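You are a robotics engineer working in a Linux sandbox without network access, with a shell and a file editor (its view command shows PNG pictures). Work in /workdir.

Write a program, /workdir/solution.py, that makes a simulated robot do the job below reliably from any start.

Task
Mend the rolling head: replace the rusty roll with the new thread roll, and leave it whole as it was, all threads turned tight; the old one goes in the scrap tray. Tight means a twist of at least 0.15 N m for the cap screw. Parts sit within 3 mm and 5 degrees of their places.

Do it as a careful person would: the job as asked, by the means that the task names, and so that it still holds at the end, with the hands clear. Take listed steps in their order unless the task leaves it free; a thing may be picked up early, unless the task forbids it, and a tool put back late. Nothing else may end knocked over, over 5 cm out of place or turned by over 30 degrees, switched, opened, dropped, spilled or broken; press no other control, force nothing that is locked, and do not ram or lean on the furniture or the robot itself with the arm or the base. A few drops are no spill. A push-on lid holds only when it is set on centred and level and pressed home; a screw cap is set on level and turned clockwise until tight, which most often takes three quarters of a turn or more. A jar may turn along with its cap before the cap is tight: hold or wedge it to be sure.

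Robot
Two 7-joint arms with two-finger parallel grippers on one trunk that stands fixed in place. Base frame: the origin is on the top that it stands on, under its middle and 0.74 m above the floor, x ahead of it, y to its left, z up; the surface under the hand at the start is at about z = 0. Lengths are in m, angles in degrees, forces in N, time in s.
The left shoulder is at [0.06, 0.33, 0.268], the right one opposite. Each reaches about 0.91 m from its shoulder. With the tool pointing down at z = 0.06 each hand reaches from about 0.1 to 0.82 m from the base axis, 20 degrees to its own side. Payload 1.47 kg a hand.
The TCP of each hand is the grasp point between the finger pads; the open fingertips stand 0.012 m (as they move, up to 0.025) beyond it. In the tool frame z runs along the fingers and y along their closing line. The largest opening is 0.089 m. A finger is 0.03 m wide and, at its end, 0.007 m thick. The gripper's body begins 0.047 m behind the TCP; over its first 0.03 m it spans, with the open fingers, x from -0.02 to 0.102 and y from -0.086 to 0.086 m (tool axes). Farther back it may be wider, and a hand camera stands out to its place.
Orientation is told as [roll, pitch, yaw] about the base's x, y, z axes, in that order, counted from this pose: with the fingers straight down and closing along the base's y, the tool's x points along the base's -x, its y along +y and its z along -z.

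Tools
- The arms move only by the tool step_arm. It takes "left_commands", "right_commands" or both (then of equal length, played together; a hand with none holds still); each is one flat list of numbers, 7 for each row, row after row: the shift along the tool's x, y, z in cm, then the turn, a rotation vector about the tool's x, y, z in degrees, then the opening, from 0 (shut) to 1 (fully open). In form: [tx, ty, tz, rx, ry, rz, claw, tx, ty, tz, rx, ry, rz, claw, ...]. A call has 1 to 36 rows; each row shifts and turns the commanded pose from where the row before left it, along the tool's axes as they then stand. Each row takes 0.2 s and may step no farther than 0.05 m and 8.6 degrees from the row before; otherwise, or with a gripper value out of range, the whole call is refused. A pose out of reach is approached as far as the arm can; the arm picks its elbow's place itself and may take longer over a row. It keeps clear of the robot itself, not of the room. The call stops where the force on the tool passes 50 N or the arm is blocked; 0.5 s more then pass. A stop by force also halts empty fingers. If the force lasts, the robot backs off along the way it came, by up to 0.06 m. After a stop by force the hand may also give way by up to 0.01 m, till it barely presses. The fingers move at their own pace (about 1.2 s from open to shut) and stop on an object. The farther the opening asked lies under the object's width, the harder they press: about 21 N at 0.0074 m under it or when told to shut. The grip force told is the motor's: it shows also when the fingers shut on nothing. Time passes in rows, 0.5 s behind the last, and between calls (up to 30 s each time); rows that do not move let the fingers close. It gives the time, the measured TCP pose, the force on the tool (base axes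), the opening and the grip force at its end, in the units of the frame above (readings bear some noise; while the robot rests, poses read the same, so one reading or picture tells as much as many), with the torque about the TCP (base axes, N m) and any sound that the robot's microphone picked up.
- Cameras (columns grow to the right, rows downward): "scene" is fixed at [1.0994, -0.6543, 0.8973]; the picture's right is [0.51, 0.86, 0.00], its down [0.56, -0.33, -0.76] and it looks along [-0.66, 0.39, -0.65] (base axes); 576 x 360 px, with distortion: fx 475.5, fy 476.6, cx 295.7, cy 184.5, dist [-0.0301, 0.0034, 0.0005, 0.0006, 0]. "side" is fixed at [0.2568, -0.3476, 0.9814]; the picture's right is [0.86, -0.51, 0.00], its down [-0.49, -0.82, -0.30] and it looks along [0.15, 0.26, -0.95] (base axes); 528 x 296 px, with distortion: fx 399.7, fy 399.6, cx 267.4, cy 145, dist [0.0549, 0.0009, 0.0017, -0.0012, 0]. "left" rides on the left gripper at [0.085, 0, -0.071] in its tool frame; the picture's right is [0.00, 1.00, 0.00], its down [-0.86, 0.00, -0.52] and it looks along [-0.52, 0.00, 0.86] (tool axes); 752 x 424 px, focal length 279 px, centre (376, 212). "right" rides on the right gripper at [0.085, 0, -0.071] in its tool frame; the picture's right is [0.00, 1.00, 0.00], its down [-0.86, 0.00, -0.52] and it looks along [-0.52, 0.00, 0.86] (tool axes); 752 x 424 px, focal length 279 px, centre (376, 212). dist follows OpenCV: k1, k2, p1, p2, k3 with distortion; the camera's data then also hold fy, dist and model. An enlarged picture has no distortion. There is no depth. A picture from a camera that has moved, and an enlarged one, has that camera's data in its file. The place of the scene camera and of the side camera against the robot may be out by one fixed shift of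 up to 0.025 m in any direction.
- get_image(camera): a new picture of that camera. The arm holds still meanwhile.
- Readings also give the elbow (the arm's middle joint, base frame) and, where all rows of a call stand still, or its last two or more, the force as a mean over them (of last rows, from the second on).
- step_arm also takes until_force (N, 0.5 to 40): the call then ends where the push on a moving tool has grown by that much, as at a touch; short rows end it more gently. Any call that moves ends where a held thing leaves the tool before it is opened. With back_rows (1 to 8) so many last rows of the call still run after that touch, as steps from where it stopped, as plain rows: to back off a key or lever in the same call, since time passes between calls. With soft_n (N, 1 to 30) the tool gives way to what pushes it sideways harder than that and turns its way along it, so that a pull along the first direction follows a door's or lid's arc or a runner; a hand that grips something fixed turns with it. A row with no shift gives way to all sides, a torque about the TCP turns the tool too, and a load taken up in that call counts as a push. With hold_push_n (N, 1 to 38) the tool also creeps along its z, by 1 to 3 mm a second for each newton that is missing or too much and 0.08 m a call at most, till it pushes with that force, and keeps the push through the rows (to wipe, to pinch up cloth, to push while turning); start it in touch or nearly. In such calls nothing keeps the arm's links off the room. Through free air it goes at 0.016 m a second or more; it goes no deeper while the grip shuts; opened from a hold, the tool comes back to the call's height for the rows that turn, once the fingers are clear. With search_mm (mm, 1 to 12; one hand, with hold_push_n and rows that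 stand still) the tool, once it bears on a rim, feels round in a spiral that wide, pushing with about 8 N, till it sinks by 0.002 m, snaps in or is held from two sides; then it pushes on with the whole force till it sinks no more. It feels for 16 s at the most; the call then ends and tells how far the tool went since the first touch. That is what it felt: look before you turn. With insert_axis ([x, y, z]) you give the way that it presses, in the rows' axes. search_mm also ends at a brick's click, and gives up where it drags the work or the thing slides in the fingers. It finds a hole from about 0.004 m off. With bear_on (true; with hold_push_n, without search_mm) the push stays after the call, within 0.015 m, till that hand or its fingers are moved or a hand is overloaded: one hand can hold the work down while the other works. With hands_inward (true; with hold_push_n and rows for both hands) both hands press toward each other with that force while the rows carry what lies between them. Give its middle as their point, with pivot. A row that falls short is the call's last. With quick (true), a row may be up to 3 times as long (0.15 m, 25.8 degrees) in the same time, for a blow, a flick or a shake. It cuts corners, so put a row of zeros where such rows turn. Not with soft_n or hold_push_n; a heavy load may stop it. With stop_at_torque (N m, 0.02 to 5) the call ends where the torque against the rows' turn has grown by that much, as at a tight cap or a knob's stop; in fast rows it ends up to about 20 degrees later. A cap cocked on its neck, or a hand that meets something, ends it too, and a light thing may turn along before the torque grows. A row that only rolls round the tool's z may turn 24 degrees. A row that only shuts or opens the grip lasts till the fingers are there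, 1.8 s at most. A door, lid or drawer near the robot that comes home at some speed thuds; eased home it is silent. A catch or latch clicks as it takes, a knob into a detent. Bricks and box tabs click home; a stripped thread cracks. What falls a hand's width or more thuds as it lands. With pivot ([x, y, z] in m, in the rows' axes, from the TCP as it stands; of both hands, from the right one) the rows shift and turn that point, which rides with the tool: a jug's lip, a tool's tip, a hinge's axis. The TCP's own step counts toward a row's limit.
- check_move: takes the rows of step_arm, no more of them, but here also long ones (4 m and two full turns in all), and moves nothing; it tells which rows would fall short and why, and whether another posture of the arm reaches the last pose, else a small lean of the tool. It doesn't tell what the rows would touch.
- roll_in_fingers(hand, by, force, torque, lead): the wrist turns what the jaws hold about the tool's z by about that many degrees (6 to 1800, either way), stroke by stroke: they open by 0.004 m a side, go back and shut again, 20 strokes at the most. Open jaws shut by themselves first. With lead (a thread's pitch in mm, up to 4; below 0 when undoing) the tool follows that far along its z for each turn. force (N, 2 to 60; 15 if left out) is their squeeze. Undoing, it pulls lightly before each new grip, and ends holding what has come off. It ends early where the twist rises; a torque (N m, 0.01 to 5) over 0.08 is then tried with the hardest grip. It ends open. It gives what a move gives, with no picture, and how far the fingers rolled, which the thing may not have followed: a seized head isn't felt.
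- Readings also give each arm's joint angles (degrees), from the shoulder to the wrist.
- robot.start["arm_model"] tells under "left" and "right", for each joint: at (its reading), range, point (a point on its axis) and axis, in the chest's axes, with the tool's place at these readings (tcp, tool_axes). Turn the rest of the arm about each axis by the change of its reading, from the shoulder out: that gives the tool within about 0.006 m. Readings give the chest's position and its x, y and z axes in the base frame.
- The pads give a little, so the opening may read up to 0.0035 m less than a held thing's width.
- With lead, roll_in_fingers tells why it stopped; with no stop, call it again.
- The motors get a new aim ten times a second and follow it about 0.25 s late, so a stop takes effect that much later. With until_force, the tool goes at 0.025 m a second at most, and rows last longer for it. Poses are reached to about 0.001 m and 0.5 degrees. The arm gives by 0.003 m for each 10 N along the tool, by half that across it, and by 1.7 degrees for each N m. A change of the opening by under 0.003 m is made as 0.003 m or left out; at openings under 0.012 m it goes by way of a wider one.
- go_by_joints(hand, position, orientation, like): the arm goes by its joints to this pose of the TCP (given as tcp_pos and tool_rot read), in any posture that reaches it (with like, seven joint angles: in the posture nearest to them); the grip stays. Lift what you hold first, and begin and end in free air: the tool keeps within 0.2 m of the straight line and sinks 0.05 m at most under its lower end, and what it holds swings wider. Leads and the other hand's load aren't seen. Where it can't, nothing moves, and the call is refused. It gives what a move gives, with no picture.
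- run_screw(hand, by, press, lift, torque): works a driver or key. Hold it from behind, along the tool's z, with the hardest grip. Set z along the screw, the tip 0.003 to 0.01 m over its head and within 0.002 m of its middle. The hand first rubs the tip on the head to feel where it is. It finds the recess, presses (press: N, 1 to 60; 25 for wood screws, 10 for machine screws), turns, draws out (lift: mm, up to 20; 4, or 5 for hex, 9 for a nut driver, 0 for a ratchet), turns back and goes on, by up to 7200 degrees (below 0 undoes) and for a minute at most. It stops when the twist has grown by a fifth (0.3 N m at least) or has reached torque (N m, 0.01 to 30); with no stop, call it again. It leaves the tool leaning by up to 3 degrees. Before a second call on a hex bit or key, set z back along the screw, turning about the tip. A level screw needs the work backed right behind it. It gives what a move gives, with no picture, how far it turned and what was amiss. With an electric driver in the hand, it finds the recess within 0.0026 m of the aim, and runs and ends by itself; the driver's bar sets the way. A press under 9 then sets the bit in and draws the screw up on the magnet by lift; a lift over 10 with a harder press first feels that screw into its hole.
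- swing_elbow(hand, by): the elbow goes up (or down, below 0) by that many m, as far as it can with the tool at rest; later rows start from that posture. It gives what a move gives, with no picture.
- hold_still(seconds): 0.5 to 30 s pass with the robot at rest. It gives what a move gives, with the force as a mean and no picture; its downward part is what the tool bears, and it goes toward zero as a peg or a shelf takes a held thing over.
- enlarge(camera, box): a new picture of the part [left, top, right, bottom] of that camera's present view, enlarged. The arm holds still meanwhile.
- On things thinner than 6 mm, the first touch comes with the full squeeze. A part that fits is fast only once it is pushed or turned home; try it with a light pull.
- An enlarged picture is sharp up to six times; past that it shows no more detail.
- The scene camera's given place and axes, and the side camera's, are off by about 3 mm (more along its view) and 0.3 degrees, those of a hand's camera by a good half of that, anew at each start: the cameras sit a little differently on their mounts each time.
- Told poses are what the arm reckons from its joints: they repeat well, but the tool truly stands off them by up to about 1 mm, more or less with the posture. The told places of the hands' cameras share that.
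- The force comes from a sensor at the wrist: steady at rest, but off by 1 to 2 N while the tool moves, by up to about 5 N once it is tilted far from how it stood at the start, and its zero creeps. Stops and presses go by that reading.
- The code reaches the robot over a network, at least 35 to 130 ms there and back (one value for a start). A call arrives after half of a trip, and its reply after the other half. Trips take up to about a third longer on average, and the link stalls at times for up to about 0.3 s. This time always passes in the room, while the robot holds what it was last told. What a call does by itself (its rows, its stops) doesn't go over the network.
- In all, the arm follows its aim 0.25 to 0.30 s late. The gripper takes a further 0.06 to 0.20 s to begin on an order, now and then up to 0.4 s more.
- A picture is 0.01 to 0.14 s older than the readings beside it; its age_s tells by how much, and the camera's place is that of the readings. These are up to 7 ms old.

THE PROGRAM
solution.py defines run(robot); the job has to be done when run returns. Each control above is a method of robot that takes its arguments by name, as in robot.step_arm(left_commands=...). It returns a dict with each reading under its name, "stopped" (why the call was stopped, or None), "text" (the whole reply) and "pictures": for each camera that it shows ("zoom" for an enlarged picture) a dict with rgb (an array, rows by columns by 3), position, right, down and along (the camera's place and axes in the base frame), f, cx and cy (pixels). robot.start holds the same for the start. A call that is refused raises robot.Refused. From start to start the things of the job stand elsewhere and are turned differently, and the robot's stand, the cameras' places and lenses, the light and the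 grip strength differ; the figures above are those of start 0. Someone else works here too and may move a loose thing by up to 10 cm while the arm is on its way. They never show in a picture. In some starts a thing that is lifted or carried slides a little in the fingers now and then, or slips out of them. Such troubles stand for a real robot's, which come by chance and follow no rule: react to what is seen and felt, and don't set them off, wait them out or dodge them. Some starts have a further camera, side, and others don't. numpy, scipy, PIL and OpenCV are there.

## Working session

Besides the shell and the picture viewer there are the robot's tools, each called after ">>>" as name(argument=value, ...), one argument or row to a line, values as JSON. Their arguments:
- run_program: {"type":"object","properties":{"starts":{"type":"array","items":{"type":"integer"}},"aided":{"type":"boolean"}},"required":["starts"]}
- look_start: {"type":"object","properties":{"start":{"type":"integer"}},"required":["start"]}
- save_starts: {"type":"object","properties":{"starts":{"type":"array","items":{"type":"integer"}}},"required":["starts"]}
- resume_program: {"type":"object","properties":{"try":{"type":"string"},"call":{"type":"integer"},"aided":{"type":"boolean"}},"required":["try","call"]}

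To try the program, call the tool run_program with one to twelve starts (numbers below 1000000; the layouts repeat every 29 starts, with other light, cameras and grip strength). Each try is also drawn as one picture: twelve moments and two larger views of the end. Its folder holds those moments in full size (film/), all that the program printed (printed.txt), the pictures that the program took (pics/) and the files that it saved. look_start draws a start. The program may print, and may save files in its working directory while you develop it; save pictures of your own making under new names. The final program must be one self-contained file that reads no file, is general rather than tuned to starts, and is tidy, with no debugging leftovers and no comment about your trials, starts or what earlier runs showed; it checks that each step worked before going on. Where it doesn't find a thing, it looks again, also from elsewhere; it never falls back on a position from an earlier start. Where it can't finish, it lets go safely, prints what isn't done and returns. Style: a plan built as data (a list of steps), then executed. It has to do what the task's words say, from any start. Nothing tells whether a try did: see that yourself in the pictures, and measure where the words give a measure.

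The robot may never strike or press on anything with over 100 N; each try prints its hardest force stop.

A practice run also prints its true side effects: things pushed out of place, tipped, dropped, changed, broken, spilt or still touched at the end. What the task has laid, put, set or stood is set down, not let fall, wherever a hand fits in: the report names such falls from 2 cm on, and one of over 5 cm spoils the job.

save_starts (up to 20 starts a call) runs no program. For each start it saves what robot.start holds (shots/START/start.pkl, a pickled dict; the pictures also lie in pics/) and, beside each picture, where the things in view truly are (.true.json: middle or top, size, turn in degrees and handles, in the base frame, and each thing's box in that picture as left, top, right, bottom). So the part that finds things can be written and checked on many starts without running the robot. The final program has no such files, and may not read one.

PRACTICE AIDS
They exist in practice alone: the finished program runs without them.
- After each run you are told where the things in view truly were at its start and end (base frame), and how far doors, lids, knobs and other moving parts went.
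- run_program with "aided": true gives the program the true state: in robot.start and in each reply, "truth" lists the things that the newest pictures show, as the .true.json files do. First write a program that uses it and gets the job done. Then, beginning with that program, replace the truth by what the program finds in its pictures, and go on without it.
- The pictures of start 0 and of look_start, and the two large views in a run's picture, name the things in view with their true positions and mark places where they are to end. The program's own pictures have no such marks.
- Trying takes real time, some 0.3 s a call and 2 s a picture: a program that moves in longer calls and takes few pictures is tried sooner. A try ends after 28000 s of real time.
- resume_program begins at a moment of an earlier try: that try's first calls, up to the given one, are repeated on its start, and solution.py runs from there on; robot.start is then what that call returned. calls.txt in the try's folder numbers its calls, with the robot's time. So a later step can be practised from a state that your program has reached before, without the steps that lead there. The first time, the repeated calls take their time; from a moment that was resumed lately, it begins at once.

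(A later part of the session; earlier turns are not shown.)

```bash
cd /workdir && ls && wc -l src/*.py && cat tools/build.sh && cat src/c_view.py src/d_parts.py
```

```text
final_045.py
pics
runs
shots
solution.py
src
src_v1
src_v3
start0
tools
view
   84 src/a_head.py
  209 src/b_arm.py
  186 src/c_view.py
  123 src/d_parts.py
  132 src/e_room.py
  269 src/f_fit.py
  444 src/g_hands.py
  508 src/h_job.py
 1955 total
#!/bin/bash
# build.sh [final|extra files]
cd /workdir
if [ "$1" = final ]; then cat src/[a-z]_*.py > solution.py; else cat src/[a-z]_*.py tools/trace.py "$@" > solution.py; fi
python3 -c "import ast;ast.parse(open('solution.py').read())" && wc -l solution.py


# ---------------------------------------------------------------- pictures

STRONG_EDGE = 0.025
NEAR, FAR, ABOVE = (1, 0), (-1, 0), (0, 1)      # the side that an edge shows from: outward, upward

# Colours as ranges of hue, saturation and value.
COLOURS = {
    "red": ((-20, 11), (0.26, 1.0), (0.08, 1.0)),
    "orange": ((11, 30), (0.42, 1.0), (0.5, 1.0)),
    "handle": ((5, 36), (0.3, 1.0), (0.12, 1.0)),
    "rust": ((9, 31), (0.25, 1.0), (0.1, 0.65)),
    "bronze": ((32, 56), (0.38, 1.0), (0.2, 1.0)),
    "blue": ((200, 240), (0.42, 1.0), (0.15, 1.0)),
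}


def tint(rgb):
    """Colour without brightness: the logarithms of red and of blue over green."""
    tone = np.log(cv2.GaussianBlur(rgb.astype(np.float32), (0, 0), 0.8) + 4)
    return tone[..., [0, 2]] - tone[..., 1:2]


def table_colour(views):
    """Tint and brightness of the table: the commonest colour in the views that is not grey."""
    tints = np.vstack([tint(view.rgb)[::4, ::4].reshape(-1, 2) for view in views])
    greens = np.concatenate([view.rgb[::4, ::4, 1].ravel() for view in views])
    coloured = (np.hypot(*tints.T) > 0.18) & (greens > 50)
    counts, *bins = np.histogram2d(*tints[coloured].T, bins=60, range=[[-1.2, 1.2]] * 2)
    peak = np.unravel_index(ndimage.gaussian_filter(counts, 1).argmax(), counts.shape)
    near = np.hypot(*(tints - [bins[0][peak[0]] + 0.02, bins[1][peak[1]] + 0.02]).T) < 0.15
    return np.median(tints[near], axis=0), float(np.median(greens[near]))


def sample(image, pixels):
    """The image's values at these pixels, 0 outside it."""
    flat = np.clip(pixels, -9, 9000).reshape(-1, 2).astype(np.float32)
    padded = np.pad(flat, ((0, -len(flat) % 1024), (0, 0))).reshape(-1, 1024, 2)
    values = cv2.remap(image, padded, None, cv2.INTER_LINEAR).reshape(-1, *image.shape[2:])
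    return values[:len(flat)].reshape(pixels.shape[:-1] + image.shape[2:])


class View:
    """One picture, the place that it was taken from, and the table's colour in that camera."""

    def __init__(self, picture, eye, table):
        self.rgb, self.eye, self.table = picture["rgb"], eye, table
        self.axes = np.array([picture[name] for name in ("right", "down", "along")], float)
        self.focal = picture["f"]
        self.centre = np.array([picture["cx"], picture["cy"]], float)
        self._tensors = {}

    def project(self, points):
        local = (np.asarray(points, float) - self.eye) @ self.axes.T
        return self.centre + self.focal * local[..., :2] / np.maximum(local[..., 2:], 1e-3)

    def shows(self, pixels):
        height, width = self.rgb.shape[:2]
        return np.all((pixels >= 2) & (pixels <= [width - 3, height - 3]), axis=-1)

    def mask(self, colour):
        """1 where the picture has this colour, else 0."""
        rgb = cv2.GaussianBlur(self.rgb.astype(np.float32) / 255, (0, 0), 0.7)
        if colour in COLOURS:
            hsv = cv2.cvtColor(rgb, cv2.COLOR_RGB2HSV)
            hsv[..., 0] = (hsv[..., 0] + 30) % 360 - 30
            low, high = np.array(COLOURS[colour]).T
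            return np.all((hsv >= low) & (hsv <= high), axis=2).astype(np.float32)
        tints, brightness = tint(self.rgb), rgb[..., 1] * 255 / self.table[1]
        table = (np.linalg.norm(tints - self.table[0], axis=2) < 0.16) & (brightness > 0.3)
        grey = ~table & (np.linalg.norm(tints, axis=2) < 0.3)
        masks = {"table": table, "steel": grey & (brightness > 0.8), "dark": brightness < 0.72,
                 "black": ~table & (np.linalg.norm(tints, axis=2) < 0.45) & (brightness < 0.6)}
        return masks[colour].astype(np.float32)

    def edge_strength(self, pixels, normals, blur=0):
        """How much more the colour changes across an edge at these pixels than along it."""
        if blur not in self._tensors:
            tone = cv2.GaussianBlur(np.sqrt(self.rgb.astype(np.float32) / 255), (0, 0), 0.8)
            gx, gy = (cv2.Sobel(tone, cv2.CV_32F, i, 1 - i, scale=0.125) for i in (1, 0))
            tensor = np.dstack([(gx * gx - gy * gy).mean(2), (2 * gx * gy).mean(2)])
            if blur:
                size = np.linalg.norm(tensor, axis=2, keepdims=True) + 1e-12
                tensor = cv2.GaussianBlur(tensor / size * np.tanh(size / STRONG_EDGE ** 2), (0, 0), blur)
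            self._tensors[blur] = tensor
        tensor = sample(self._tensors[blur], pixels)
        nx, ny = normals[..., 0], normals[..., 1]
        return tensor[..., 0] * (nx * nx - ny * ny) + tensor[..., 1] * 2 * nx * ny


def level_edge(points, out, seen):
    """Points on a level edge with this outward side, as rows of (point, tangent, facing)."""
    return np.stack(np.broadcast_arrays(points, np.cross(UP, out), seen[0] * out + seen[1] * UP), axis=1)


def rim(radius, z, seen=ABOVE, centre=(0.0, 0.0), arc=(0.0, 360.0)):
    count = max(4, int(radius * np.radians(arc[1] - arc[0]) / 0.0012))
    out = at(unit(arc[0] + (np.arange(count) + 0.5) * (arc[1] - arc[0]) / count), 0.0)
    return level_edge(at(centre, z) + radius * out, out, seen)


def outline(corners, radius, z, seen=ABOVE):
    """The level outline at this distance around a polygon."""
    pieces = []
    for i, corner in enumerate(corners):
        after = corners[(i + 1) % len(corners)]
        first, last = bearing(corner - corners[i - 1]) - 90, bearing(after - corner) - 90
        pieces.append(rim(radius, z, seen, corner, (first, first + (last - first) % 360)))
        out = at(unit(last), 0.0)
        side = np.linspace(at(corner, z), at(after, z), int(distance(corner, after) / 0.0015))
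        pieces.append(level_edge(side + radius * out, out, seen))
    return np.vstack(pieces)


def draw(view, edges, origin, axes):
    """Pixels and picture normals of a part's edges at one pose or many, and which are seen."""
    points, tangents, facing = (edges[:, i] @ np.swapaxes(axes, -1, -2) for i in range(3))
    points = points + origin[..., None, :]
    pixels = view.project(points)
    along = view.project(points + 1e-4 * tangents) - pixels
    normals = along[..., ::-1] * [1, -1] / (np.linalg.norm(along, axis=-1, keepdims=True) + 1e-9)
    visible = (np.sum(facing * (view.eye - points), axis=-1) >= 0) & view.shows(pixels)
    return pixels, normals, visible


def snap(view, pixels, normals, reach):
    """The way from each pixel along its normal to the best edge within reach, and its weight."""
    steps = np.arange(-reach - 0.5, reach + 0.51, 0.25)
    probes = pixels[:, None] + steps[:, None] * normals[:, None]
    strength = np.sqrt(np.maximum(view.edge_strength(probes, normals[:, None]), 0))
    strength = ndimage.gaussian_filter1d(strength, 2.0, axis=1, mode="nearest")
    peaks, inner = np.zeros_like(strength), strength[:, 1:-1]
    peaks[:, 1:-1] = np.where((inner > strength[:, :-2]) & (inner >= strength[:, 2:]), inner, 0)
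    peaks = np.tanh(peaks / STRONG_EDGE)
    best = np.argmax(peaks * np.exp(-0.5 * (steps / reach) ** 2), axis=1)
    return steps[best], peaks[np.arange(len(best)), best]


def refine(sights, edges, guess, sway):
    """Fit the parameters of a part's pose to the edges in each (view, pose function) pair.

    sway tells how far each parameter may be from its guess.  Gives the parameters and the
    share of the part's edges that the pictures then bear out.
    """
    guess = found = np.array(guess, float)

    def misses(parameters, matches):
        out = []
        for (view, pose), (points, targets, normals, weight) in zip(sights, matches):
            origin, axes = pose(parameters)
            out.append(np.sum((view.project(points @ axes.T + origin) - targets) * normals, axis=1) * weight)
        return np.concatenate(out + [(parameters - guess) / sway])

    for reach in (4.0, 3.0, 2.0, 1.5):
        matches = []
        for view, pose in sights:
            pixels, normals, visible = draw(view, edges, *pose(found))
            if visible.sum() < 10:
                return found, 0.0
            pixels, normals = pixels[visible], normals[visible]
            way, weight = snap(view, pixels, normals, reach)
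            matches.append((edges[visible, 0], pixels + way[:, None] * normals, normals, weight))
        found = least_squares(misses, found, loss="soft_l1", f_scale=0.4, x_scale=sway,
                              max_nfev=8, args=(matches,)).x
    weights = np.concatenate([match[3] for match in matches])
    return found, float(np.mean((weights > 0.25) & (np.abs(misses(found, matches)[:len(weights)]) < weights)))


def match(view, edges, pose, ranges):
    """Search each parameter's (low, high, step) for the part, and refine the best few poses.

    A step should move the part's edges by about a millimetre.  Gives what refine gives.
    """
    steps = np.array([step for _, _, step in ranges])
    grid = lattice(*[np.arange(low, high + step / 2, step) for low, high, step in ranges])
    trials, few = grid.reshape(-1, len(ranges)), edges[::1 + len(edges) // 160]
    blur = max(1, round(0.0005 * view.focal / np.linalg.norm(pose(trials.mean(0))[0] - view.eye)))
    scores = []
    for batch in np.array_split(trials, 1 + len(trials) // 1000):
        pixels, normals, visible = draw(view, few, *pose(batch))
        scores.append(np.sum(view.edge_strength(pixels, normals, blur) * visible, axis=1))
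    scores = np.concatenate(scores).reshape(grid.shape[:-1])
    peaks = np.where(scores == ndimage.maximum_filter(scores, 3), scores, -np.inf).ravel()
    best = [i for i in np.argsort(-peaks)[:4] if peaks[i] > -np.inf]
    return max((refine([(view, pose)], edges, trials[i], 2 * steps) for i in best), key=lambda fit: fit[1])


# ---------------------------------------------------------------- the things of the job

# Heights in the head: where a roll, a washer and the plate bear, and the screws' heads when tight.
ROLL_SEAT, WASHER_SEAT, PLATE_SEAT, SCREW_TOP = 0.044, 0.070, 0.076, 0.092
PIN_TOP, PIN_CIRCLE = 0.082, 0.031
PINS = PIN_CIRCLE * unit(np.array([0.0, 120.0, 240.0]))
SCREW_WIDTH, THREAD_LENGTH, THREAD_PITCH = 0.013, 0.0076, 0.00125
TRAY_FLOOR = 0.004
HOLDER_FLOOR, HOLDER_TOP, HOLDER_WIDTH = 0.004, 0.045, 0.035
KEY_LENGTH = 0.099          # from the middle of its handle to its tip


def screw_edges(centre):
    """The head of a screw that bears on the plate."""
    return np.vstack([rim(0.0065, 0.0155, FAR, centre), rim(0.0065, 0.008, NEAR, centre)])


def two_faced(height, *rims):
    """The edges of a ring whose underside looks like its top."""
    edges = np.vstack(rims)
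    underside = edges[edges[:, 2, 2] > 0] * [1, 1, -1]
    underside[:, 0, 2] += height
    return np.vstack([edges, underside])


def hoops(*sizes):
    """Points on level circles of these radii and heights."""
    return np.vstack([at(radius * unit(np.arange(0, 360, 30)), z) for radius, z in sizes])


BARE_PLATE_EDGES = np.vstack([
    rim(0.009, 0.0245), rim(0.0105, 0.026), rim(0.0124, 0.026), rim(0.013, 0.008, NEAR),
    outline(PINS, 0.014, 0.008), outline(PINS, 0.014, 0.0, NEAR)])
PLATE_EDGES = np.vstack([BARE_PLATE_EDGES, *map(screw_edges, PINS)])
ROLL_EDGES = two_faced(
    0.026, rim(0.0082, 0.025, FAR), rim(0.0092, 0.026), rim(0.0205, 0.026),
    rim(0.0212, 0.0254, NEAR), rim(0.023, 0.0238, NEAR), rim(0.023, 0.0038, NEAR))
WASHER_EDGES = two_faced(
    0.006, rim(0.0083, 0.0008, FAR), rim(0.0083, 0.0052, FAR), rim(0.0091, 0.006), rim(0.0146, 0.006),
    rim(0.015, 0.0053, NEAR), rim(0.015, 0.0004, NEAR))
HOLE_EDGES = np.vstack([rim(0.0055, HOLDER_TOP), rim(0.004, HOLDER_TOP - 0.0015)])
ROLL_BODY = hoops((0.013, 0.002), (0.021, 0.002), (0.013, 0.024), (0.021, 0.024))

# The fingers' gap on a thing, the fingertips' height over its underside, and how far off its
# middle the pads take it.
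Grip = namedtuple("Grip", "width tips offset", defaults=[0.0])


@dataclass(eq=False)
class Thing:
    """A thing as it stands or lies on the table.

    look tells how it shows from afar, as rings of (colour, height, inner radius, outer radius,
    share of the ring that has the colour).  body holds points within it, by their colour.
    period is the turn after which it looks the same, 0 if it is round.
    """

    name: str
    radius: float
    height: float
    look: tuple = ()
    body: dict = None
    edges: np.ndarray = None
    period: float = 0
    grip: Grip = None


HEAD = Thing("rolling head", 0.093, 0.102, look=(
    ("steel", 0.086, 0.013, 0.024, 0.9), ("dark", 0.012, 0.056, 0.066, 0.8),
    ("table", 0.0, 0.097, 0.11, 0.9)))
TRAY = Thing("scrap tray", 0.083, 0.03, look=(
    ("red", 0.02, 0.03, 0.05, 1.0), ("red", 0.02, 0.05, 0.07, 0.7), ("table", 0.015, 0.088, 0.1, 0.9)))
HOLDER = Thing("key holder", 0.065, HOLDER_TOP, edges=HOLE_EDGES)
KEY = Thing("hex key", 0.045, 0.112, grip=Grip(0.018, 0.0), look=(
    ("orange", 0.105, 0.0, 0.007, 1.0), ("orange", 0.105, 0.025, 0.036, 0.17),
    ("blue", 0.01, 0.015, 0.04, 0.3)))
FALLEN_KEY = Thing("fallen hex key", 0.06, 0.018, period=360, grip=Grip(0.076, 0.001), body={
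    "handle": lattice([-0.006, 0.006], np.linspace(-0.035, 0.035, 5), [0.003, 0.015]).reshape(-1, 3),
    "black": lattice(np.linspace(-0.097, -0.014, 14), [0.0], [0.009]).reshape(-1, 3)})
PLATE = Thing(
    "front plate", 0.045, 0.026, edges=BARE_PLATE_EDGES, period=120, grip=Grip(0.026, 0.012, 0.0085),
    look=(("steel", 0.012, 0.013, 0.026, 0.8), ("table", 0.008, 0.048, 0.058, 0.9)),
    body={"steel": hoops((0.011, 0.024), (0.019, 0.002))})
WASHER = Thing(
    "washer", 0.015, 0.006, edges=WASHER_EDGES, grip=Grip(0.030, 0.001),
    look=(("bronze", 0.005, 0.01, 0.014, 0.9), ("table", 0.003, 0.02, 0.028, 0.9)),
    body={"bronze": hoops((0.01, 0.001), (0.014, 0.001), (0.01, 0.005), (0.014, 0.005))})
RUSTY_ROLL = Thing(
    "rusty roll", 0.023, 0.026, edges=ROLL_EDGES, grip=Grip(0.046, 0.003), body={"rust": ROLL_BODY},
    look=(("rust", 0.026, 0.011, 0.02, 0.8), ("rust", 0.026, 0.0, 0.011, 0.6)))
NEW_ROLL = Thing(
    "new roll", 0.023, 0.026, edges=ROLL_EDGES, grip=Grip(0.046, 0.003), body={"steel": ROLL_BODY},
    look=(("steel", 0.026, 0.011, 0.02, 0.95), ("table", 0.018, 0.03, 0.035, 0.95),
          ("table", 0.018, 0.035, 0.04, 0.95)))
# The coloured oblongs that show from above: colour, height, length and width.
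OBLONGS = {KEY: ("handle", HOLDER_FLOOR + KEY_LENGTH, 0.076, 0.018), TRAY: ("red", 0.03, 0.13, 0.1)}

LEVEL = np.eye(3)


class Place(namedtuple("Place", "pos yaw lean", defaults=[0.0, LEVEL])):
    """The middle of a thing's underside, its yaw, and the rotation that then tips it."""

    @property
    def axis(self):
        return self.lean[:, 2]

    @property
    def is_level(self):
        return self.lean is LEVEL

    @property
    def on_head(self):
        return self.pos[2] > ROLL_SEAT - 0.004

    def middle(self, thing):
        return self.pos + thing.height / 2 * self.axis

    def tilt(self, yaw):
        """How far it leans towards this direction."""
        return np.degrees(np.arctan2(unit(yaw) @ self.axis[:2], self.axis[2]))
```

```bash
cd /workdir && cat src/e_room.py src/f_fit.py
```

```text
# ---------------------------------------------------------------- the table from above

CELL, MAP_CORNER = 0.002, np.array([-0.15, -0.65])
MAP = MAP_CORNER + CELL * np.moveaxis(np.mgrid[0:500, 0:650], 0, -1)


def from_above(view, image, z):
    """The image laid onto the map at this height."""
    corner = at(MAP_CORNER, z) - view.eye
    camera = np.array([[view.focal, 0, view.centre[0]], [0, view.focal, view.centre[1]], [0, 0, 1]])
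    warp = camera @ view.axes @ np.column_stack([[0, CELL, 0], [CELL, 0, 0], corner])
    ahead = (at(MAP, z) - view.eye) @ view.axes[2] > 0.01
    flags = cv2.INTER_LINEAR | cv2.WARP_INVERSE_MAP
    return ahead * cv2.warpPerspective(image, warp, MAP.shape[1::-1], flags=flags)


def likeness(view, thing):
    """A map of how much each place looks like the thing; about 1 where it is."""
    score = np.ones(MAP.shape[:2])
    for colour, z, inner, outer, share in thing.look:
        cells = int(outer / CELL)
        radii = CELL * np.hypot(*np.mgrid[-cells:cells + 1, -cells:cells + 1])
        ring = ((radii >= inner) & (radii <= outer)).astype(np.float32)
        found = cv2.filter2D(from_above(view, view.mask(colour), z), -1, ring / ring.sum())
        score *= np.minimum(found / share, 1.15)
    return score


def sighting(views, thing, allowed):
    """The allowed place where the views agree best that the thing is, or None."""
    score = np.sort([likeness(view, thing) for view in views], axis=0)[-2:].mean(0) * allowed
    score = ndimage.gaussian_filter(score, 0.7)
    if score.max() < 0.6:
        return None
    patches, _ = ndimage.label(score > 0.95 * score.max())
    return MAP[patches == patches.flat[score.argmax()]].mean(0)


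def leads(views, thing, allowed):
    """The likeliest few points for the middle of a thing that may lie any way, by its main colour."""
    colour, points = next(iter(thing.body.items()))
    masks, heights = [view.mask(colour) for view in views], np.arange(0.005, 0.11, 0.01)
    blur = np.ptp(points[:, 0]) / CELL / 3
    voxels = at(MAP, heights[:, None, None])
    scores = []
    for z, layer in zip(heights, voxels):
        patches = [cv2.GaussianBlur(share, (0, 0), blur) - cv2.GaussianBlur(share, (0, 0), 3 * blur + 5)
                   for share in (from_above(view, mask, z) for view, mask in zip(views, masks))]
        scores.append(np.sort(patches, axis=0)[-3:].mean(0) * allowed(layer) - z / 2)
    scores, found = np.array(scores), []
    while len(found) < 4 and scores.max() > 0.08:
        found.append(voxels.reshape(-1, 3)[scores.argmax()])
        scores[np.linalg.norm((voxels - found[-1]) * [1, 1, 0.5], axis=-1) < 0.03] = 0
    return found


class Room:
    """Where there is room on the table: maps of the bare table, and the things on it."""

    LEVELS = (0.0, 0.07, 0.17, TALL)

    def __init__(self, views, places):
        """A place is clear from a height on if some line of sight passes there and meets the table.

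        Narrow bays do not count as clear: they may lie under a roof.  Above the tallest things all
        is clear but for what lies beyond the table, where walls may stand.
        """
        def away_from(cells):
            return (CELL * ndimage.distance_transform_edt(~cells)).astype(np.float32)

        self.places, self.maps = places, []
        clear = np.zeros(MAP.shape[:2], bool)
        for thing, place in places.items():
            clear |= distance(MAP, place.pos) < thing.radius + 0.015
        bases = np.any([distance(MAP, shoulder) < 0.07 for shoulder in SHOULDERS.values()], axis=0)
        lows = [view.mask("table") + view.mask("red") + view.mask("blue") for view in views]
        for z in self.LEVELS[:-1]:
            clear |= np.max([from_above(view, low, z) for view, low in zip(views, lows)], axis=0) > 0.5
            blocked = ndimage.binary_opening(~clear, iterations=2, border_value=1)
            clear = away_from(away_from(blocked) > 0.06) < 0.06
            self.maps.append(away_from(bases | ~clear))
        table = cv2.convexHull(cv2.findNonZero((clear | bases).astype(np.uint8)))
        self.maps.append(away_from(cv2.fillConvexPoly(np.zeros(clear.shape), table, 1) == 0))

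    def clearance(self, points, ignore=()):
        """How far each point is, sideways, from anything that reaches up to it."""
        cells = ((points[..., :2] - MAP_CORNER) / CELL)[..., ::-1]
        levels = np.digitize(points[..., 2] + 0.01, self.LEVELS[1:])
        room = np.choose(levels, [sample(level_map, cells) for level_map in self.maps])
        for thing, place in self.places.items():
            if thing not in ignore:
                below = points[..., 2] < place.pos[2] + thing.height + 0.01
                room = np.where(below, np.minimum(room, distance(points, place.pos) - thing.radius), room)
        return room

    def hand_clearance(self, pos, axes, gap, ignore):
        """The least clearance of the fingers, their knuckles, the body with the camera, and the wrist."""
        points = [(x, side * (gap / 2 + out), z) for x in (-0.015, 0.015) for side in (-1, 1)
                  for out, z in ((0.012, 0.02), (0.035, -0.025))]
        across = np.linspace(-1, 1, 5) * max(0.07, gap / 2 + 0.042)
        body = lattice(np.linspace(-0.02, 0.102, 5), across, [-0.047]).reshape(-1, 3)
        wrist = hoops((0.055, -0.12), (0.045, -0.2))
        return self.clearance(pos + np.vstack([points, body, wrist]) @ axes.T, ignore).min()

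    def lets_pass(self, poses):
        """Is the way through these poses clear of tall things, or as clear as its ends?"""
        rooms = [self.hand_clearance(pos, axes, FULL_GAP, self.places) for pos, axes, _ in poses]
        return min(rooms) >= min(0.003, rooms[0], rooms[-1])

    def off_walls(self, pos):
        """The nearest point to pos at which the hand can turn all round without meeting a wall."""
        if self.clearance(at(pos, TALL), self.places) > 0.14:
            return pos
        inner = MAP[self.maps[-1] > 0.14]
        return at(inner[distance(inner, pos).argmin()], pos[2])

    def free_spots(self, thing, near, arms):
        """Bare spots for the thing, in easy reach of these arms; the nearest to this place first."""
        spots = MAP[::4, ::4].reshape(-1, 2)
        cost = distance(spots, near) + 10 * np.maximum(0, 0.12 - spots[:, 0])
        cost += 10 * np.maximum(0, thing.radius + 0.035 - self.clearance(at(spots, 0.0), [thing]))
        cost += 3 * np.maximum(0, 0.09 - self.clearance(at(spots, 0.07), [thing, HEAD, PLATE]))
        for side, shoulder in SHOULDERS.items():
            nearest, farthest = (0.25, 0.62) if any(arm.side == side for arm in arms) else (0.35, np.inf)
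            out = distance(spots, shoulder)
            cost += 10 * np.abs(out - np.clip(out, nearest, farthest))
        for _ in range(8):
            spot = spots[cost.argmin()]
            cost += distance(spots, spot) < 0.06
            yield at(spot, 0.0)


# ---------------------------------------------------------------- measuring things

GOOD_FIT = 0.45
PITCHES = (-28.0, 45.0)     # within these the hand stays off the table


def around(value, spread, step):
    return value - spread, value + spread, step


def upright(values):
    """The pose of a thing that stands at x, y, z with this yaw."""
    return values[..., :3], turn("z", values[..., 3])


def fit_standing(view, thing, pos, spread, heights=(0.0, 0.0, 1e-5)):
    """Where the thing stands within spread of pos, or None."""
    yaws = (0.0, thing.period - 2.0, 2.0) if thing.period else (0.0, 0.0, 1e-3)
    step = 0.002 if thing.period else 0.001
    ranges = [around(pos[0], spread, step), around(pos[1], spread, step),
              (pos[2] + heights[0], pos[2] + heights[1], heights[2]), yaws]
    found, share = match(view, thing.edges, upright, ranges)
    return Place(found[:3], found[3]) if share > GOOD_FIT else None


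def fit_head(views, tool_axes, pos):
    """The head's place and the camera's shift, from views of the plate at several wrist turns."""
    heights = around(0.0, 0.003, 0.003)
    singles = [fit_standing(view, PLATE, at(pos, PLATE_SEAT), 0.012, heights) for view in views]
    seen = [(view, axes, place) for view, axes, place in zip(views, tool_axes, singles) if place]
    if len(seen) < 3:
        return None
    x, y, *shift = np.linalg.lstsq(np.vstack([np.hstack([np.eye(3, 2), -axes]) for _, axes, _ in seen]),
                                   np.concatenate([place.pos - PLATE_SEAT * UP for _, _, place in seen]),
                                   rcond=None)[0]
    sights = [(view, lambda p, axes=axes: (at(p, PLATE_SEAT) - axes @ p[3:], turn("z", p[2])))
              for view, axes, _ in seen]
    found = [x, y, seen[0][2].yaw, *shift]
    for _ in range(3):
        found, share = refine(sights, PLATE_EDGES, found, np.array([0.003, 0.003, 3, 0.003, 0.003, 0.003]))
    return (Place(at(found, 0.0), found[2]), found[3:]) if share > GOOD_FIT else None


def rustiest_side(views, head):
    """The direction from the head's middle to the roll whose rim is the rustiest."""
    def rust(yaw):
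        arc = head.pos[:2] + PIN_CIRCLE * unit(yaw) + 0.019 * unit(yaw + np.arange(-90, 91, 5))
        return np.mean([sample(view.mask("rust"), view.project(at(arc, WASHER_SEAT))) for view in views])

    sides = head.yaw + np.array([0, 120, 240])
    shares = np.array([rust(yaw) for yaw in sides])
    if shares.max() < 0.1 or shares.max() < 2 * np.median(shares):
        raise Trouble("no roll stands out as rusty")
    return sides[shares.argmax()]


def fit_rise(view, edges, seat):
    """How far a part stands above this seat, or None if it is not seen there."""
    (x, y, z), yaw = seat.pos, seat.yaw
    found, share = match(view, edges, upright, [
        around(x, 0, 1e-4), around(y, 0, 1e-4), (z - 0.002, z + 0.012, 0.0005), around(yaw, 0, 0.1)])
    return found[2] - z if share > GOOD_FIT else None


def fit_oblong(view, thing, pos):
    """The place and long way of the key's handle or of the tray, from its colour near pos; or None."""
    colour, z, length, width = OBLONGS[thing]
    coloured = ndimage.binary_opening(ndimage.binary_fill_holes(from_above(view, view.mask(colour), z) > 0.5))
    patches, _ = ndimage.label(coloured)
    near = patches[coloured & (distance(MAP, pos) < width / 2 + 0.006)]
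    if not len(near):
        return None
    cells = MAP[patches == np.bincount(near).argmax()]
    spreads, ways = np.linalg.eigh(np.cov(cells.T))
    if np.abs(np.sqrt(12 * spreads) - [width, length]).max() > 0.016:
        return None
    return Place(at(cells.mean(0), 0.0), bearing(ways[:, 1]))


def breed(views, thing, near, spread, twins):
    """Breed a swarm of poses towards the one whose colours and edges the views bear out best.

    Of two poses that are borne out alike the lower wins, and none lies on one of the thing's twins.
    Gives that pose and the share of the colour that is borne out the least.
    """
    chance, middle = np.random.default_rng(0), thing.height / 2 * UP
    points = np.vstack(list(thing.body.values())) - middle
    masks = [{colour: view.mask(colour) for colour in thing.body} for view in views]
    middles, turns = chance.normal(near, spread, (8000, 3)), Rotation.random(8000, chance)
    for size in np.geomspace(0.007, 0.0005, 15):
        axes = turns.as_matrix()
        middles[:, 2] = np.maximum(middles[:, 2], -(axes[:, 2] @ points.T).min(1))
        origins, shares, lines = middles - axes @ middle, [], [0.0]
        for view, own_masks in zip(views, masks):
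            blur = max(1, round(size / 2 * view.focal / np.linalg.norm(near - view.eye)))
            for colour, body in thing.body.items():
                pixels = view.project(origins[:, None] + body @ np.swapaxes(axes, 1, 2))
                shares.append(sample(cv2.GaussianBlur(own_masks[colour], (0, 0), blur), pixels).mean(1))
            if thing.edges is not None:
                pixels, normals, visible = draw(view, thing.edges[::len(thing.edges) // 90], origins, axes)
                lines.append(blur * np.mean(view.edge_strength(pixels, normals, blur) * visible, axis=1))
        barred = (np.linalg.norm(middles[:, None] - twins, axis=2) < 0.012).any(1)
        best = np.argsort(barred + 4 * middles[:, 2] - np.mean(shares, axis=0) - sum(lines) / len(views))[:80]
        parents = np.repeat(best, 20)
        middles = chance.normal(middles[parents], size / 2)
        wobbles = chance.normal(0, size / 2 / thing.radius, middles.shape)
        turns = Rotation.from_rotvec(wobbles) * turns[parents]
    shares = np.reshape(shares, (len(views), len(thing.body), -1))[..., best[0]]
    return origins[best[0]], axes[best[0]], shares.mean(0).min()


def fit_lying(views, thing, near, twins):
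    """The place of a thing that lies any way with its middle near this point, or None."""
    fits = []
    for spread in (0.009, 0.003, 0.006):
        pos, axes, share = breed(views, thing, near, spread * max(1.0, thing.radius / 0.03), twins)
        if thing.edges is not None:
            def pose(values, bred=axes):
                return values[:3], Rotation.from_rotvec(values[3:], degrees=True).as_matrix() @ bred

            sights, sway = [(view, pose) for view in views], np.repeat([0.002, 4.0], 3)
            values, edge_share = refine(sights, thing.edges, [*pos, 0, 0, 0], sway)
            (pos, axes), share = pose(values), 0.5 * share + 0.8 * edge_share
        fits.append((pos, axes, share))
        near = pos + thing.height / 2 * axes[:, 2]
        if share > 0.9:
            break
    pos, axes, share = max(fits, key=lambda fit: fit[2])
    if share < 0.52:
        return None
    if axes[2, 2] < 0 and thing is not PLATE:
        pos, axes = pos + thing.height * axes[:, 2], axes @ turn("x", 180.0)
    yaw = bearing(axes[:, 0])
    place = Place(pos, yaw, axes @ turn("z", -yaw))
    if axes[2, 2] < np.cos(np.radians(12 if thing.edges is None else 5)):
        return place
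    pos = place.middle(thing) - thing.height / 2 * UP
    return Place(at(pos, 0.0) if pos[2] < 0.003 else pos, yaw)


@dataclass
class Hold:
    """How a thing sits in the fingers.

    values are the tool's x, y, z of the middle of its top face, its tilt about the fingers'
    closing line, and its yaw against the tool's.
    """

    thing: Thing
    values: np.ndarray

    pitches = PITCHES

    @property
    def tilt(self):
        return self.values[3]

    @property
    def spin(self):
        return self.values[4]

    @property
    def length(self):
        return self.thing.height

    @property
    def pitch(self):
        """The tool's pitch that brings the thing the nearest to upright."""
        return np.clip(-self.tilt, *self.pitches)

    @property
    def hang(self):
        """How far the thing may reach below the TCP."""
        return np.linalg.norm(self.pose(self.values)[0]) + 0.01

    def pose(self, values):
        """The middle of the thing's underside, and its axes, in the tool's frame."""
        axes = turn("y", values[..., 3]) @ TOOL_DOWN @ turn("z", values[..., 4])
        return values[..., :3] - self.length * axes[..., 2], axes

    def tool_at(self, foot, yaw):
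        """The tool's pose at this yaw that brings the thing's underside down to foot."""
        axes = pointing_down(yaw, self.pitch)
        edge = self.thing.radius * abs(np.sin(np.radians(self.tilt + self.pitch)))
        return foot + edge * UP - axes @ self.pose(self.values)[0], axes

    def measure(self, arm):
        """Take the values from a look at the thing; False if it is not made out."""
        def pose(values):
            origin, own_axes = self.pose(values)
            return arm.pos + origin @ arm.axes.T, arm.axes @ own_axes

        x, _, z, tilt, spin = self.values
        view = arm.look_closely(arm.pos + arm.axes @ [x, 0, z + 0.012], self.thing.radius + 0.02)
        y_range, spin_range = around(0, 0, 0.0003), around(spin, 0, 1.0 if self.thing.period else 1e-3)
        fits = []
        for x_range, z_range, tilt_range in (
                (around(x, 0.002, 0.001), around(z, 0.002, 0.001), around(tilt, 2, 2)),
                (around(x, 0.012, 0.0015), (z - 0.006, z + 0.024, 0.0015), around(tilt, 42, 3.5))):
            ranges = [x_range, y_range, z_range, tilt_range, spin_range]
            fits.append(match(view, self.thing.edges, pose, ranges))
            if fits[-1][1] > 0.7:
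                break
        values, share = max(fits, key=lambda fit: fit[1])
        if share > GOOD_FIT:
            self.values = values
        return share > GOOD_FIT


class KeyHold(Hold):
    """The key, taken across its handle; the values tell of the handle's middle.

    corners are where the camera sees the key end (the tip, the near and the far edge of the
    handle), as along, down and rounding radius.  The handle's edges are sought in strips at
    these offsets from the shaft, and at least span degrees apart.
    """

    length, pitches, field = KEY_LENGTH, (-60.0, 60.0), 0.06
    corners = np.array([[0.0023, 0.0985, 0.0008], [0.0355, 0.006, 0.004], [-0.0325, -0.004, 0.004]])
    strips, span = np.linspace(-0.0015, 0.0015, 7), 12.0

    def measure(self, arm):
        """Solve for the key's pose from the angles at which its corners show."""
        def misses(values):
            sights = values[:2] + self.corners[:, :2] @ turn("z", values[2])[:2, :2] - arm.camera_at[[0, 2]]
            rounding = np.degrees(self.corners[:, 2] / np.linalg.norm(sights, axis=1))
            return bearing(sights) - 90 + rounding * [-1, -1, 1] - seen

        seen = self.corner_angles(arm)
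        if seen is None:
            return False
        fit = least_squares(misses, self.values[[0, 2, 3]], x_scale=[0.001, 0.001, 1.0])
        if fit.cost > 1e-3 or abs(fit.x[0]) > 0.02 or not -0.02 < fit.x[1] < 0.036:
            return False
        self.values[[0, 2, 3]] = fit.x
        return True

    def corner_angles(self, arm):
        """The angles from the tool's z at which the camera sees the corners, or None."""
        def strip(image, *offsets):
            points = np.array([np.column_stack([x, np.full_like(x, y), z]) for y in offsets])
            return sample(image, view.project(arm.pos + points @ arm.axes.T)).mean(0)

        def slope(*offsets):
            return ndimage.gaussian_filter1d(strip(tone, *offsets), 3, axis=0, order=1)

        view, angles = arm.look_closely(arm.pos, self.field), np.arange(-4.0, 68.0, 0.03)
        x, z = (arm.camera_at[[0, 2]] + 0.18 * unit(90 + angles)).T
        tone, orange = np.sqrt(view.rgb.astype(np.float32)), view.mask("handle")
        coloured = np.max([strip(orange, y) for y in np.linspace(-0.012, 0.012, 5)], axis=0) > 0.5
        runs, count = ndimage.label(ndimage.binary_closing(coloured, np.ones(40)))
        if not count:
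            return None
        handle = angles[runs == np.bincount(runs)[1:].argmax() + 1]
        change = np.linalg.norm(slope(*self.strips), axis=1)
        near = np.argmax(change * (np.abs(angles - handle[0]) < 0.6))
        ends, _ = find_peaks(change * (angles > angles[near] + self.span), height=0.25 * change[near])
        darkening = -slope(*KeyHold.strips)[:, 1] - np.abs(slope(-0.007, -0.006, 0.006, 0.007)[:, 1])
        tip = np.argmax(darkening * (angles < angles[near] - 1))
        return angles[[tip, near, ends[0]]] if len(ends) and darkening[tip] > 0.08 else None


class EndHold(KeyHold):
    """The key, hanging by its handle's ends."""

    corners = np.array([[0.0023, 0.0985, 0.0008], [0.003, 0.0065, 0.006], [-0.003, -0.0025, 0.006]])
    strips, span = np.array([-0.016, -0.013, -0.01, 0.01, 0.013, 0.016]), 6.5
```

```bash
cd /workdir && cat src/a_head.py src/b_arm.py
```

```text
"""Mend the rolling head: swap its rusty thread roll for the new one.

The cap screws are spun out with the fingers and ride in the front plate while it is
lifted off.  The plate waits, swung aside, on the other two pins, and the washer on the
table.  The rusty roll goes into the scrap tray; the new roll, the washer and the plate
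go on; the screws are spun in and tightened with the hex key, which then goes back into
its holder.  Everything is found with the hand cameras.

Lengths are in m, angles in degrees, forces in N.
"""
from collections import namedtuple
from contextlib import suppress
from dataclasses import dataclass

import cv2
import numpy as np
from scipy import ndimage
from scipy.optimize import least_squares
from scipy.signal import find_peaks
from scipy.spatial.transform import Rotation


class Trouble(Exception):
    """A step did not work out."""


class OutOfReach(Trouble):
    """No hand gets to a thing as it lies."""


# ---------------------------------------------------------------- geometry

UP = np.array([0.0, 0.0, 1.0])
TOOL_DOWN = np.diag([-1.0, 1.0, -1.0])


def unit(angle):
    return np.stack([np.cos(np.radians(angle)), np.sin(np.radians(angle))], axis=-1)


def bearing(v):
    return np.degrees(np.arctan2(v[..., 1], v[..., 0]))


def distance(a, b):
    """Distance as seen from above."""
    return np.linalg.norm(np.asarray(a)[..., :2] - np.asarray(b)[..., :2], axis=-1)


def wrap(angle, period=360.0):
    return (angle + period / 2) % period - period / 2


def at(xy, z):
    """The point or points at this height over xy."""
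    xy = np.asarray(xy, float)
    return np.stack(np.broadcast_arrays(xy[..., 0], xy[..., 1], z), axis=-1)


def lattice(*ticks):
    """All points with these values along each axis."""
    return np.stack(np.meshgrid(*ticks, indexing="ij"), axis=-1)


def turn(axis, angle):
    """Rotation matrix or matrices about one axis."""
    vectors = np.radians(angle)[..., None] * np.eye(3)["xyz".index(axis)]
    return Rotation.from_rotvec(vectors).as_matrix()


def turn_between(a, b):
    """The rotation vector, in a's axes and degrees, that takes axes a to axes b."""
    return Rotation.from_matrix(a.T @ b).as_rotvec(degrees=True)


def pointing_down(yaw, pitch=0.0):
    """Tool axes for fingers down at this yaw, then pitched about their closing line."""
    return turn("z", yaw) @ TOOL_DOWN @ turn("y", pitch)


def yaw_and_pitch(axes):
    yaw = bearing(axes[:, 1]) - 90
    rest = pointing_down(yaw).T @ axes
    return yaw, np.degrees(np.arctan2(rest[0, 2], rest[0, 0]))


# ---------------------------------------------------------------- the arms

SHOULDERS = {"left": np.array([0.06, 0.33]), "right": np.array([0.06, -0.33])}
FULL_GAP = 0.0889
MAX_ROWS = 36
ROW_TURN = 8.0
WRIST_RANGE = (25.0, 335.0)             # tool yaw, counted from the arm's own heading
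GIVE = np.array([0.00015, 0.00015, 0.0003])     # m for each N, in tool axes
SHOULDER_GAP = 0.22                     # the hand passes its own shoulder no nearer
TRUNK_GAP = 0.2                         # so far from the trunk it can turn freely
ELBOW_STRAY = 0.08
CLEAR_HEIGHT = 0.13                     # the things of the job are all lower
TALL = 0.29                             # and so is whatever else stands on the table
LOOKOUT_HEIGHT = 0.38
CAMERA_AT = np.array([0.085, 0.0, -0.071])
CAMERA_AXES = np.array([[0.0, 1.0, 0.0], [-0.855, 0.0, -0.519], [-0.519, 0.0, 0.855]])
CAMERA_FOCAL, PICTURE_SIZE = 279.0, np.array([752, 424])


def fingertip(gap):
    """How far the fingertips stand beyond the TCP; the fingers swing on links."""
    return 0.0254 - 0.0542 + float(np.sqrt(0.0542 ** 2 - ((gap - 0.018) / 2) ** 2))


class Arm:
    """One arm: its latest readings, the pose that it was last told, and its camera."""

    def __init__(self, robot, side):
        self.robot, self.side, self.shoulder = robot, side, SHOULDERS[side]
        self._read(robot.start)
        self.aim, self.aim_axes, self.claw = self.pos, self.axes, 1.0
        self.rest = self.force, self.moment     # as last read in free air
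        self.hang = 0.0                 # how far a held thing reaches below the TCP
        self.parked = False
        self.cramped = False            # the last travel fell short
        self.camera_at = CAMERA_AT
        self.table_colour = None

    def _read(self, reply):
        def reading(name):
            return np.array(reply[f"{self.side}_{name}"], float)

        self.pos = reading("tcp_pos")
        self.axes = Rotation.from_euler("xyz", reading("tool_rot"), degrees=True).as_matrix() @ TOOL_DOWN
        self.force, self.moment = reading("wrist_force"), reading("moment")
        self.gap = float(reading("finger_gap"))
        self.last_joint, self.elbow = reading("joint angles")[6], reading("elbow")

    def _rows(self, poses):
        pos, axes, rows = self.aim, self.aim_axes, []
        for next_pos, next_axes, claw in poses:
            rows += [*(axes.T @ (next_pos - pos) * 100), *turn_between(axes, next_axes), claw]
            pos, axes = next_pos, next_axes
        return {f"{self.side}_commands": [round(float(value), 5) for value in rows]}

    def play(self, poses, **options):
        """Run through (position, axes, claw) poses, one a row; False if that was cut short."""
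        self.parked = False
        for first in range(0, len(poses), MAX_ROWS):
            batch = poses[first:first + MAX_ROWS]
            reply = self.robot.step_arm(**self._rows(batch), **options)
            self._read(reply)
            self.aim, self.aim_axes, self.claw = batch[-1]
            if reply["stopped"]:
                self.aim = self.pos - self.given()
                self.aim_axes = self.axes
                return False
        return True

    def push(self):
        """The force that meets the tool."""
        return self.force - self.rest[0]

    def given(self):
        """How far the tool has given way to that force."""
        return self.axes @ (GIVE * (self.push() @ self.axes))

    def torque_about(self, point):
        """The torque that meets the tool about the upright through this point, in N m."""
        return float((self.moment - self.rest[1] + np.cross(self.pos - point, self.push()))[2])

    def _arrived(self):
        """In free air: is the tool at its aim?  Also keeps the reckoned aim from drifting."""
        miss, twist = self.pos - self.aim, turn_between(self.aim_axes, self.axes)
        there = np.linalg.norm(miss) < 0.002 and np.linalg.norm(twist) < 1.5
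        share = 0.25 if there else 1.0
        if there:
            self.rest = self.force, self.moment
        self.aim = self.aim + share * miss
        self.aim_axes = self.aim_axes @ Rotation.from_rotvec(share * twist, degrees=True).as_matrix()
        return there

    def _straight(self, pos, axes, step):
        twist = turn_between(self.aim_axes, self.aim_axes if axes is None else axes)
        count = 1 + int(max(np.linalg.norm(pos - self.aim) / step, np.linalg.norm(twist) / ROW_TURN))
        return [(self.aim + share * (pos - self.aim),
                 self.aim_axes @ Rotation.from_rotvec(share * twist, degrees=True).as_matrix(),
                 self.claw) for share in np.arange(1, count + 1) / count]

    def move(self, pos, axes=None, step=0.02):
        """A straight move through free air."""
        return self.play(self._straight(pos, axes, step)) and self._arrived()

    def feel(self, pos, axes=None, step=0.004, limit=7.0):
        """A slow straight move that ends at a touch; True if the tool got all the way."""
        self.play(self._straight(pos, axes, step), until_force=limit)
        return np.linalg.norm(self.pos - pos) < 0.002

    def press(self, pos, axes=None):
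        """A short move that goes on against a touch, as far as the arm gives."""
        self.play(self._straight(pos, axes, 0.003))

    def set_gap(self, gap):
        self.play([(self.aim, self.aim_axes, min(1.0, gap / FULL_GAP))])

    def heading(self, pos):
        return bearing(np.asarray(pos)[..., :2] - self.shoulder)

    def wrist(self, pos, yaw):
        return (yaw - self.heading(pos)) % 360

    def wrist_now(self):
        return self.wrist(self.aim, yaw_and_pitch(self.aim_axes)[0])

    def in_turn(self, wrists):
        """These turns of the wrist, in order from the nearer end."""
        return sorted(wrists, reverse=bool(self.wrist_now() > 180))

    def over(self, pos, z, nearest, farthest):
        """The point at this height over pos, kept within this range of the shoulder and off the trunk."""
        out = np.clip(distance(pos, self.shoulder), nearest, farthest)
        x, y = self.shoulder + out * unit(self.heading(pos))
        return np.array([max(x, np.sqrt(max(TRUNK_GAP ** 2 - y ** 2, 0.0))), y, z])

    def wrist_allows(self, pos, yaw):
        return WRIST_RANGE[0] <= self.wrist(pos, yaw) <= WRIST_RANGE[1]

    def route(self, pos, yaw, pitch, step=0.04, row_turn=ROW_TURN, hop=False):
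        """The height to start from, and the poses from there to above pos, with the wrist in its range."""
        lowest = pos[2] if hop else CLEAR_HEIGHT + max(self.hang, fingertip(0.018))
        heights = np.clip([self.aim[2], pos[2]], lowest, LOOKOUT_HEIGHT)
        heights[0] = max(heights[0], min(heights[1], LOOKOUT_HEIGHT - 0.05))
        shares = np.linspace(0, 1, 400)
        way = self.aim[:2] + shares[:, None] * (pos[:2] - self.aim[:2]) - self.shoulder
        radii = np.linalg.norm(way, axis=1)
        way *= np.maximum(1, min(SHOULDER_GAP, radii[0], radii[-1]) / radii)[:, None]
        points = at(way + self.shoulder, np.interp(shares, [0, 1], heights))
        wrist_now = 180 + self.last_joint * np.sign(self.shoulder[1])
        wrist_now += wrap(self.wrist_now() - wrist_now)
        yaws = self.heading(points) + np.interp(shares, [0, 1], [wrist_now, self.wrist(pos, yaw)])
        pitches = np.interp(shares, [0, 1], [yaw_and_pitch(self.aim_axes)[1], pitch])
        rows = np.cumsum(np.maximum(np.linalg.norm(np.diff(points, axis=0), axis=1) / step,
                                    np.hypot(np.diff(yaws), np.diff(pitches)) / row_turn) + 1e-9)
        picks = np.searchsorted(rows, np.linspace(0, rows[-1], int(rows[-1] * 1.05) + 2)[1:] - 1e-12) + 1
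        return points[0], [(points[i], pointing_down(yaws[i], pitches[i]), self.claw) for i in picks]

    def reaches(self, pos, yaw, pitch=0.0):
        """Can the hand get there, and a little lower and nearer to its shoulder?"""
        if not self.wrist_allows(pos, yaw):
            return False
        pos = pos - at(0.005 * unit(self.heading(pos)), 0.005)
        top, poses = self.route(pos, yaw, pitch, step=0.1, row_turn=30.0)
        poses = [(top, self.aim_axes, self.claw), *poses, (pos, *poses[-1][1:])]
        return "fall short" not in self.robot.check_move(**self._rows(poses))["text"]

    def travel(self, pos, yaw, pitch=0.0, hop=False):
        """Go to pos or, where that is low and this is more than a hop, to the clear height above it."""
        if self.cramped and self.aim[0] < TRUNK_GAP:
            self.move(np.array([TRUNK_GAP, *self.aim[1:]]))
        top, poses = self.route(pos, yaw, pitch, 0.03 if self.hang else 0.04, hop=hop)
        if abs(top[2] - self.aim[2]) > 0.002 and not self.play(self._straight(top, None, 0.03)):
            return False
        self._right_elbow()
        played = self.play(self._straight(*poses[0][:2], 0.045) + poses[1:])
        self.cramped = played and not self._arrived()
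        if self.cramped or not played:
            return False
        self._right_elbow()
        return pos[2] < self.aim[2] + 0.005 or self.move(pos, step=0.04)

    def _right_elbow(self):
        """Bring an elbow that has swung out back up: the arm is less true with it out."""
        if abs((self.elbow[:2] - self.shoulder) @ unit(self.heading(self.pos) + 90)) > ELBOW_STRAY:
            self._read(self.robot.swing_elbow(hand=self.side, by=0.3))

    def park(self):
        """Fold up high in front of the shoulder, out of the other arm's way."""
        pos = at(self.shoulder + [0.23, 0.0], 0.55)
        for _ in range(2):
            if not self.parked:
                self.travel(pos, 180.0)
                self.parked = np.linalg.norm(self.pos - pos) < 0.03
        return self.parked

    def _view(self, picture):
        return View(picture, self.pos + self.axes @ self.camera_at, self.table_colour)

    def look(self):
        return self._view(self.robot.get_image(camera=self.side)["pictures"][self.side])

    def look_closely(self, point, radius):
        """An enlarged picture of what lies within radius of the point."""
        local = CAMERA_AXES @ ((point - self.pos) @ self.axes - self.camera_at)
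        half = PICTURE_SIZE / 2 * np.clip(CAMERA_FOCAL * radius / local[2] / 212, 1 / 5, 1)
        middle = np.clip(PICTURE_SIZE / 2 + CAMERA_FOCAL * local[:2] / local[2], half, PICTURE_SIZE - half)
        box = [int(round(value)) for value in (*(middle - half), *(middle + half))]
        return self._view(self.robot.enlarge(camera=self.side, box=box)["pictures"]["zoom"])
```

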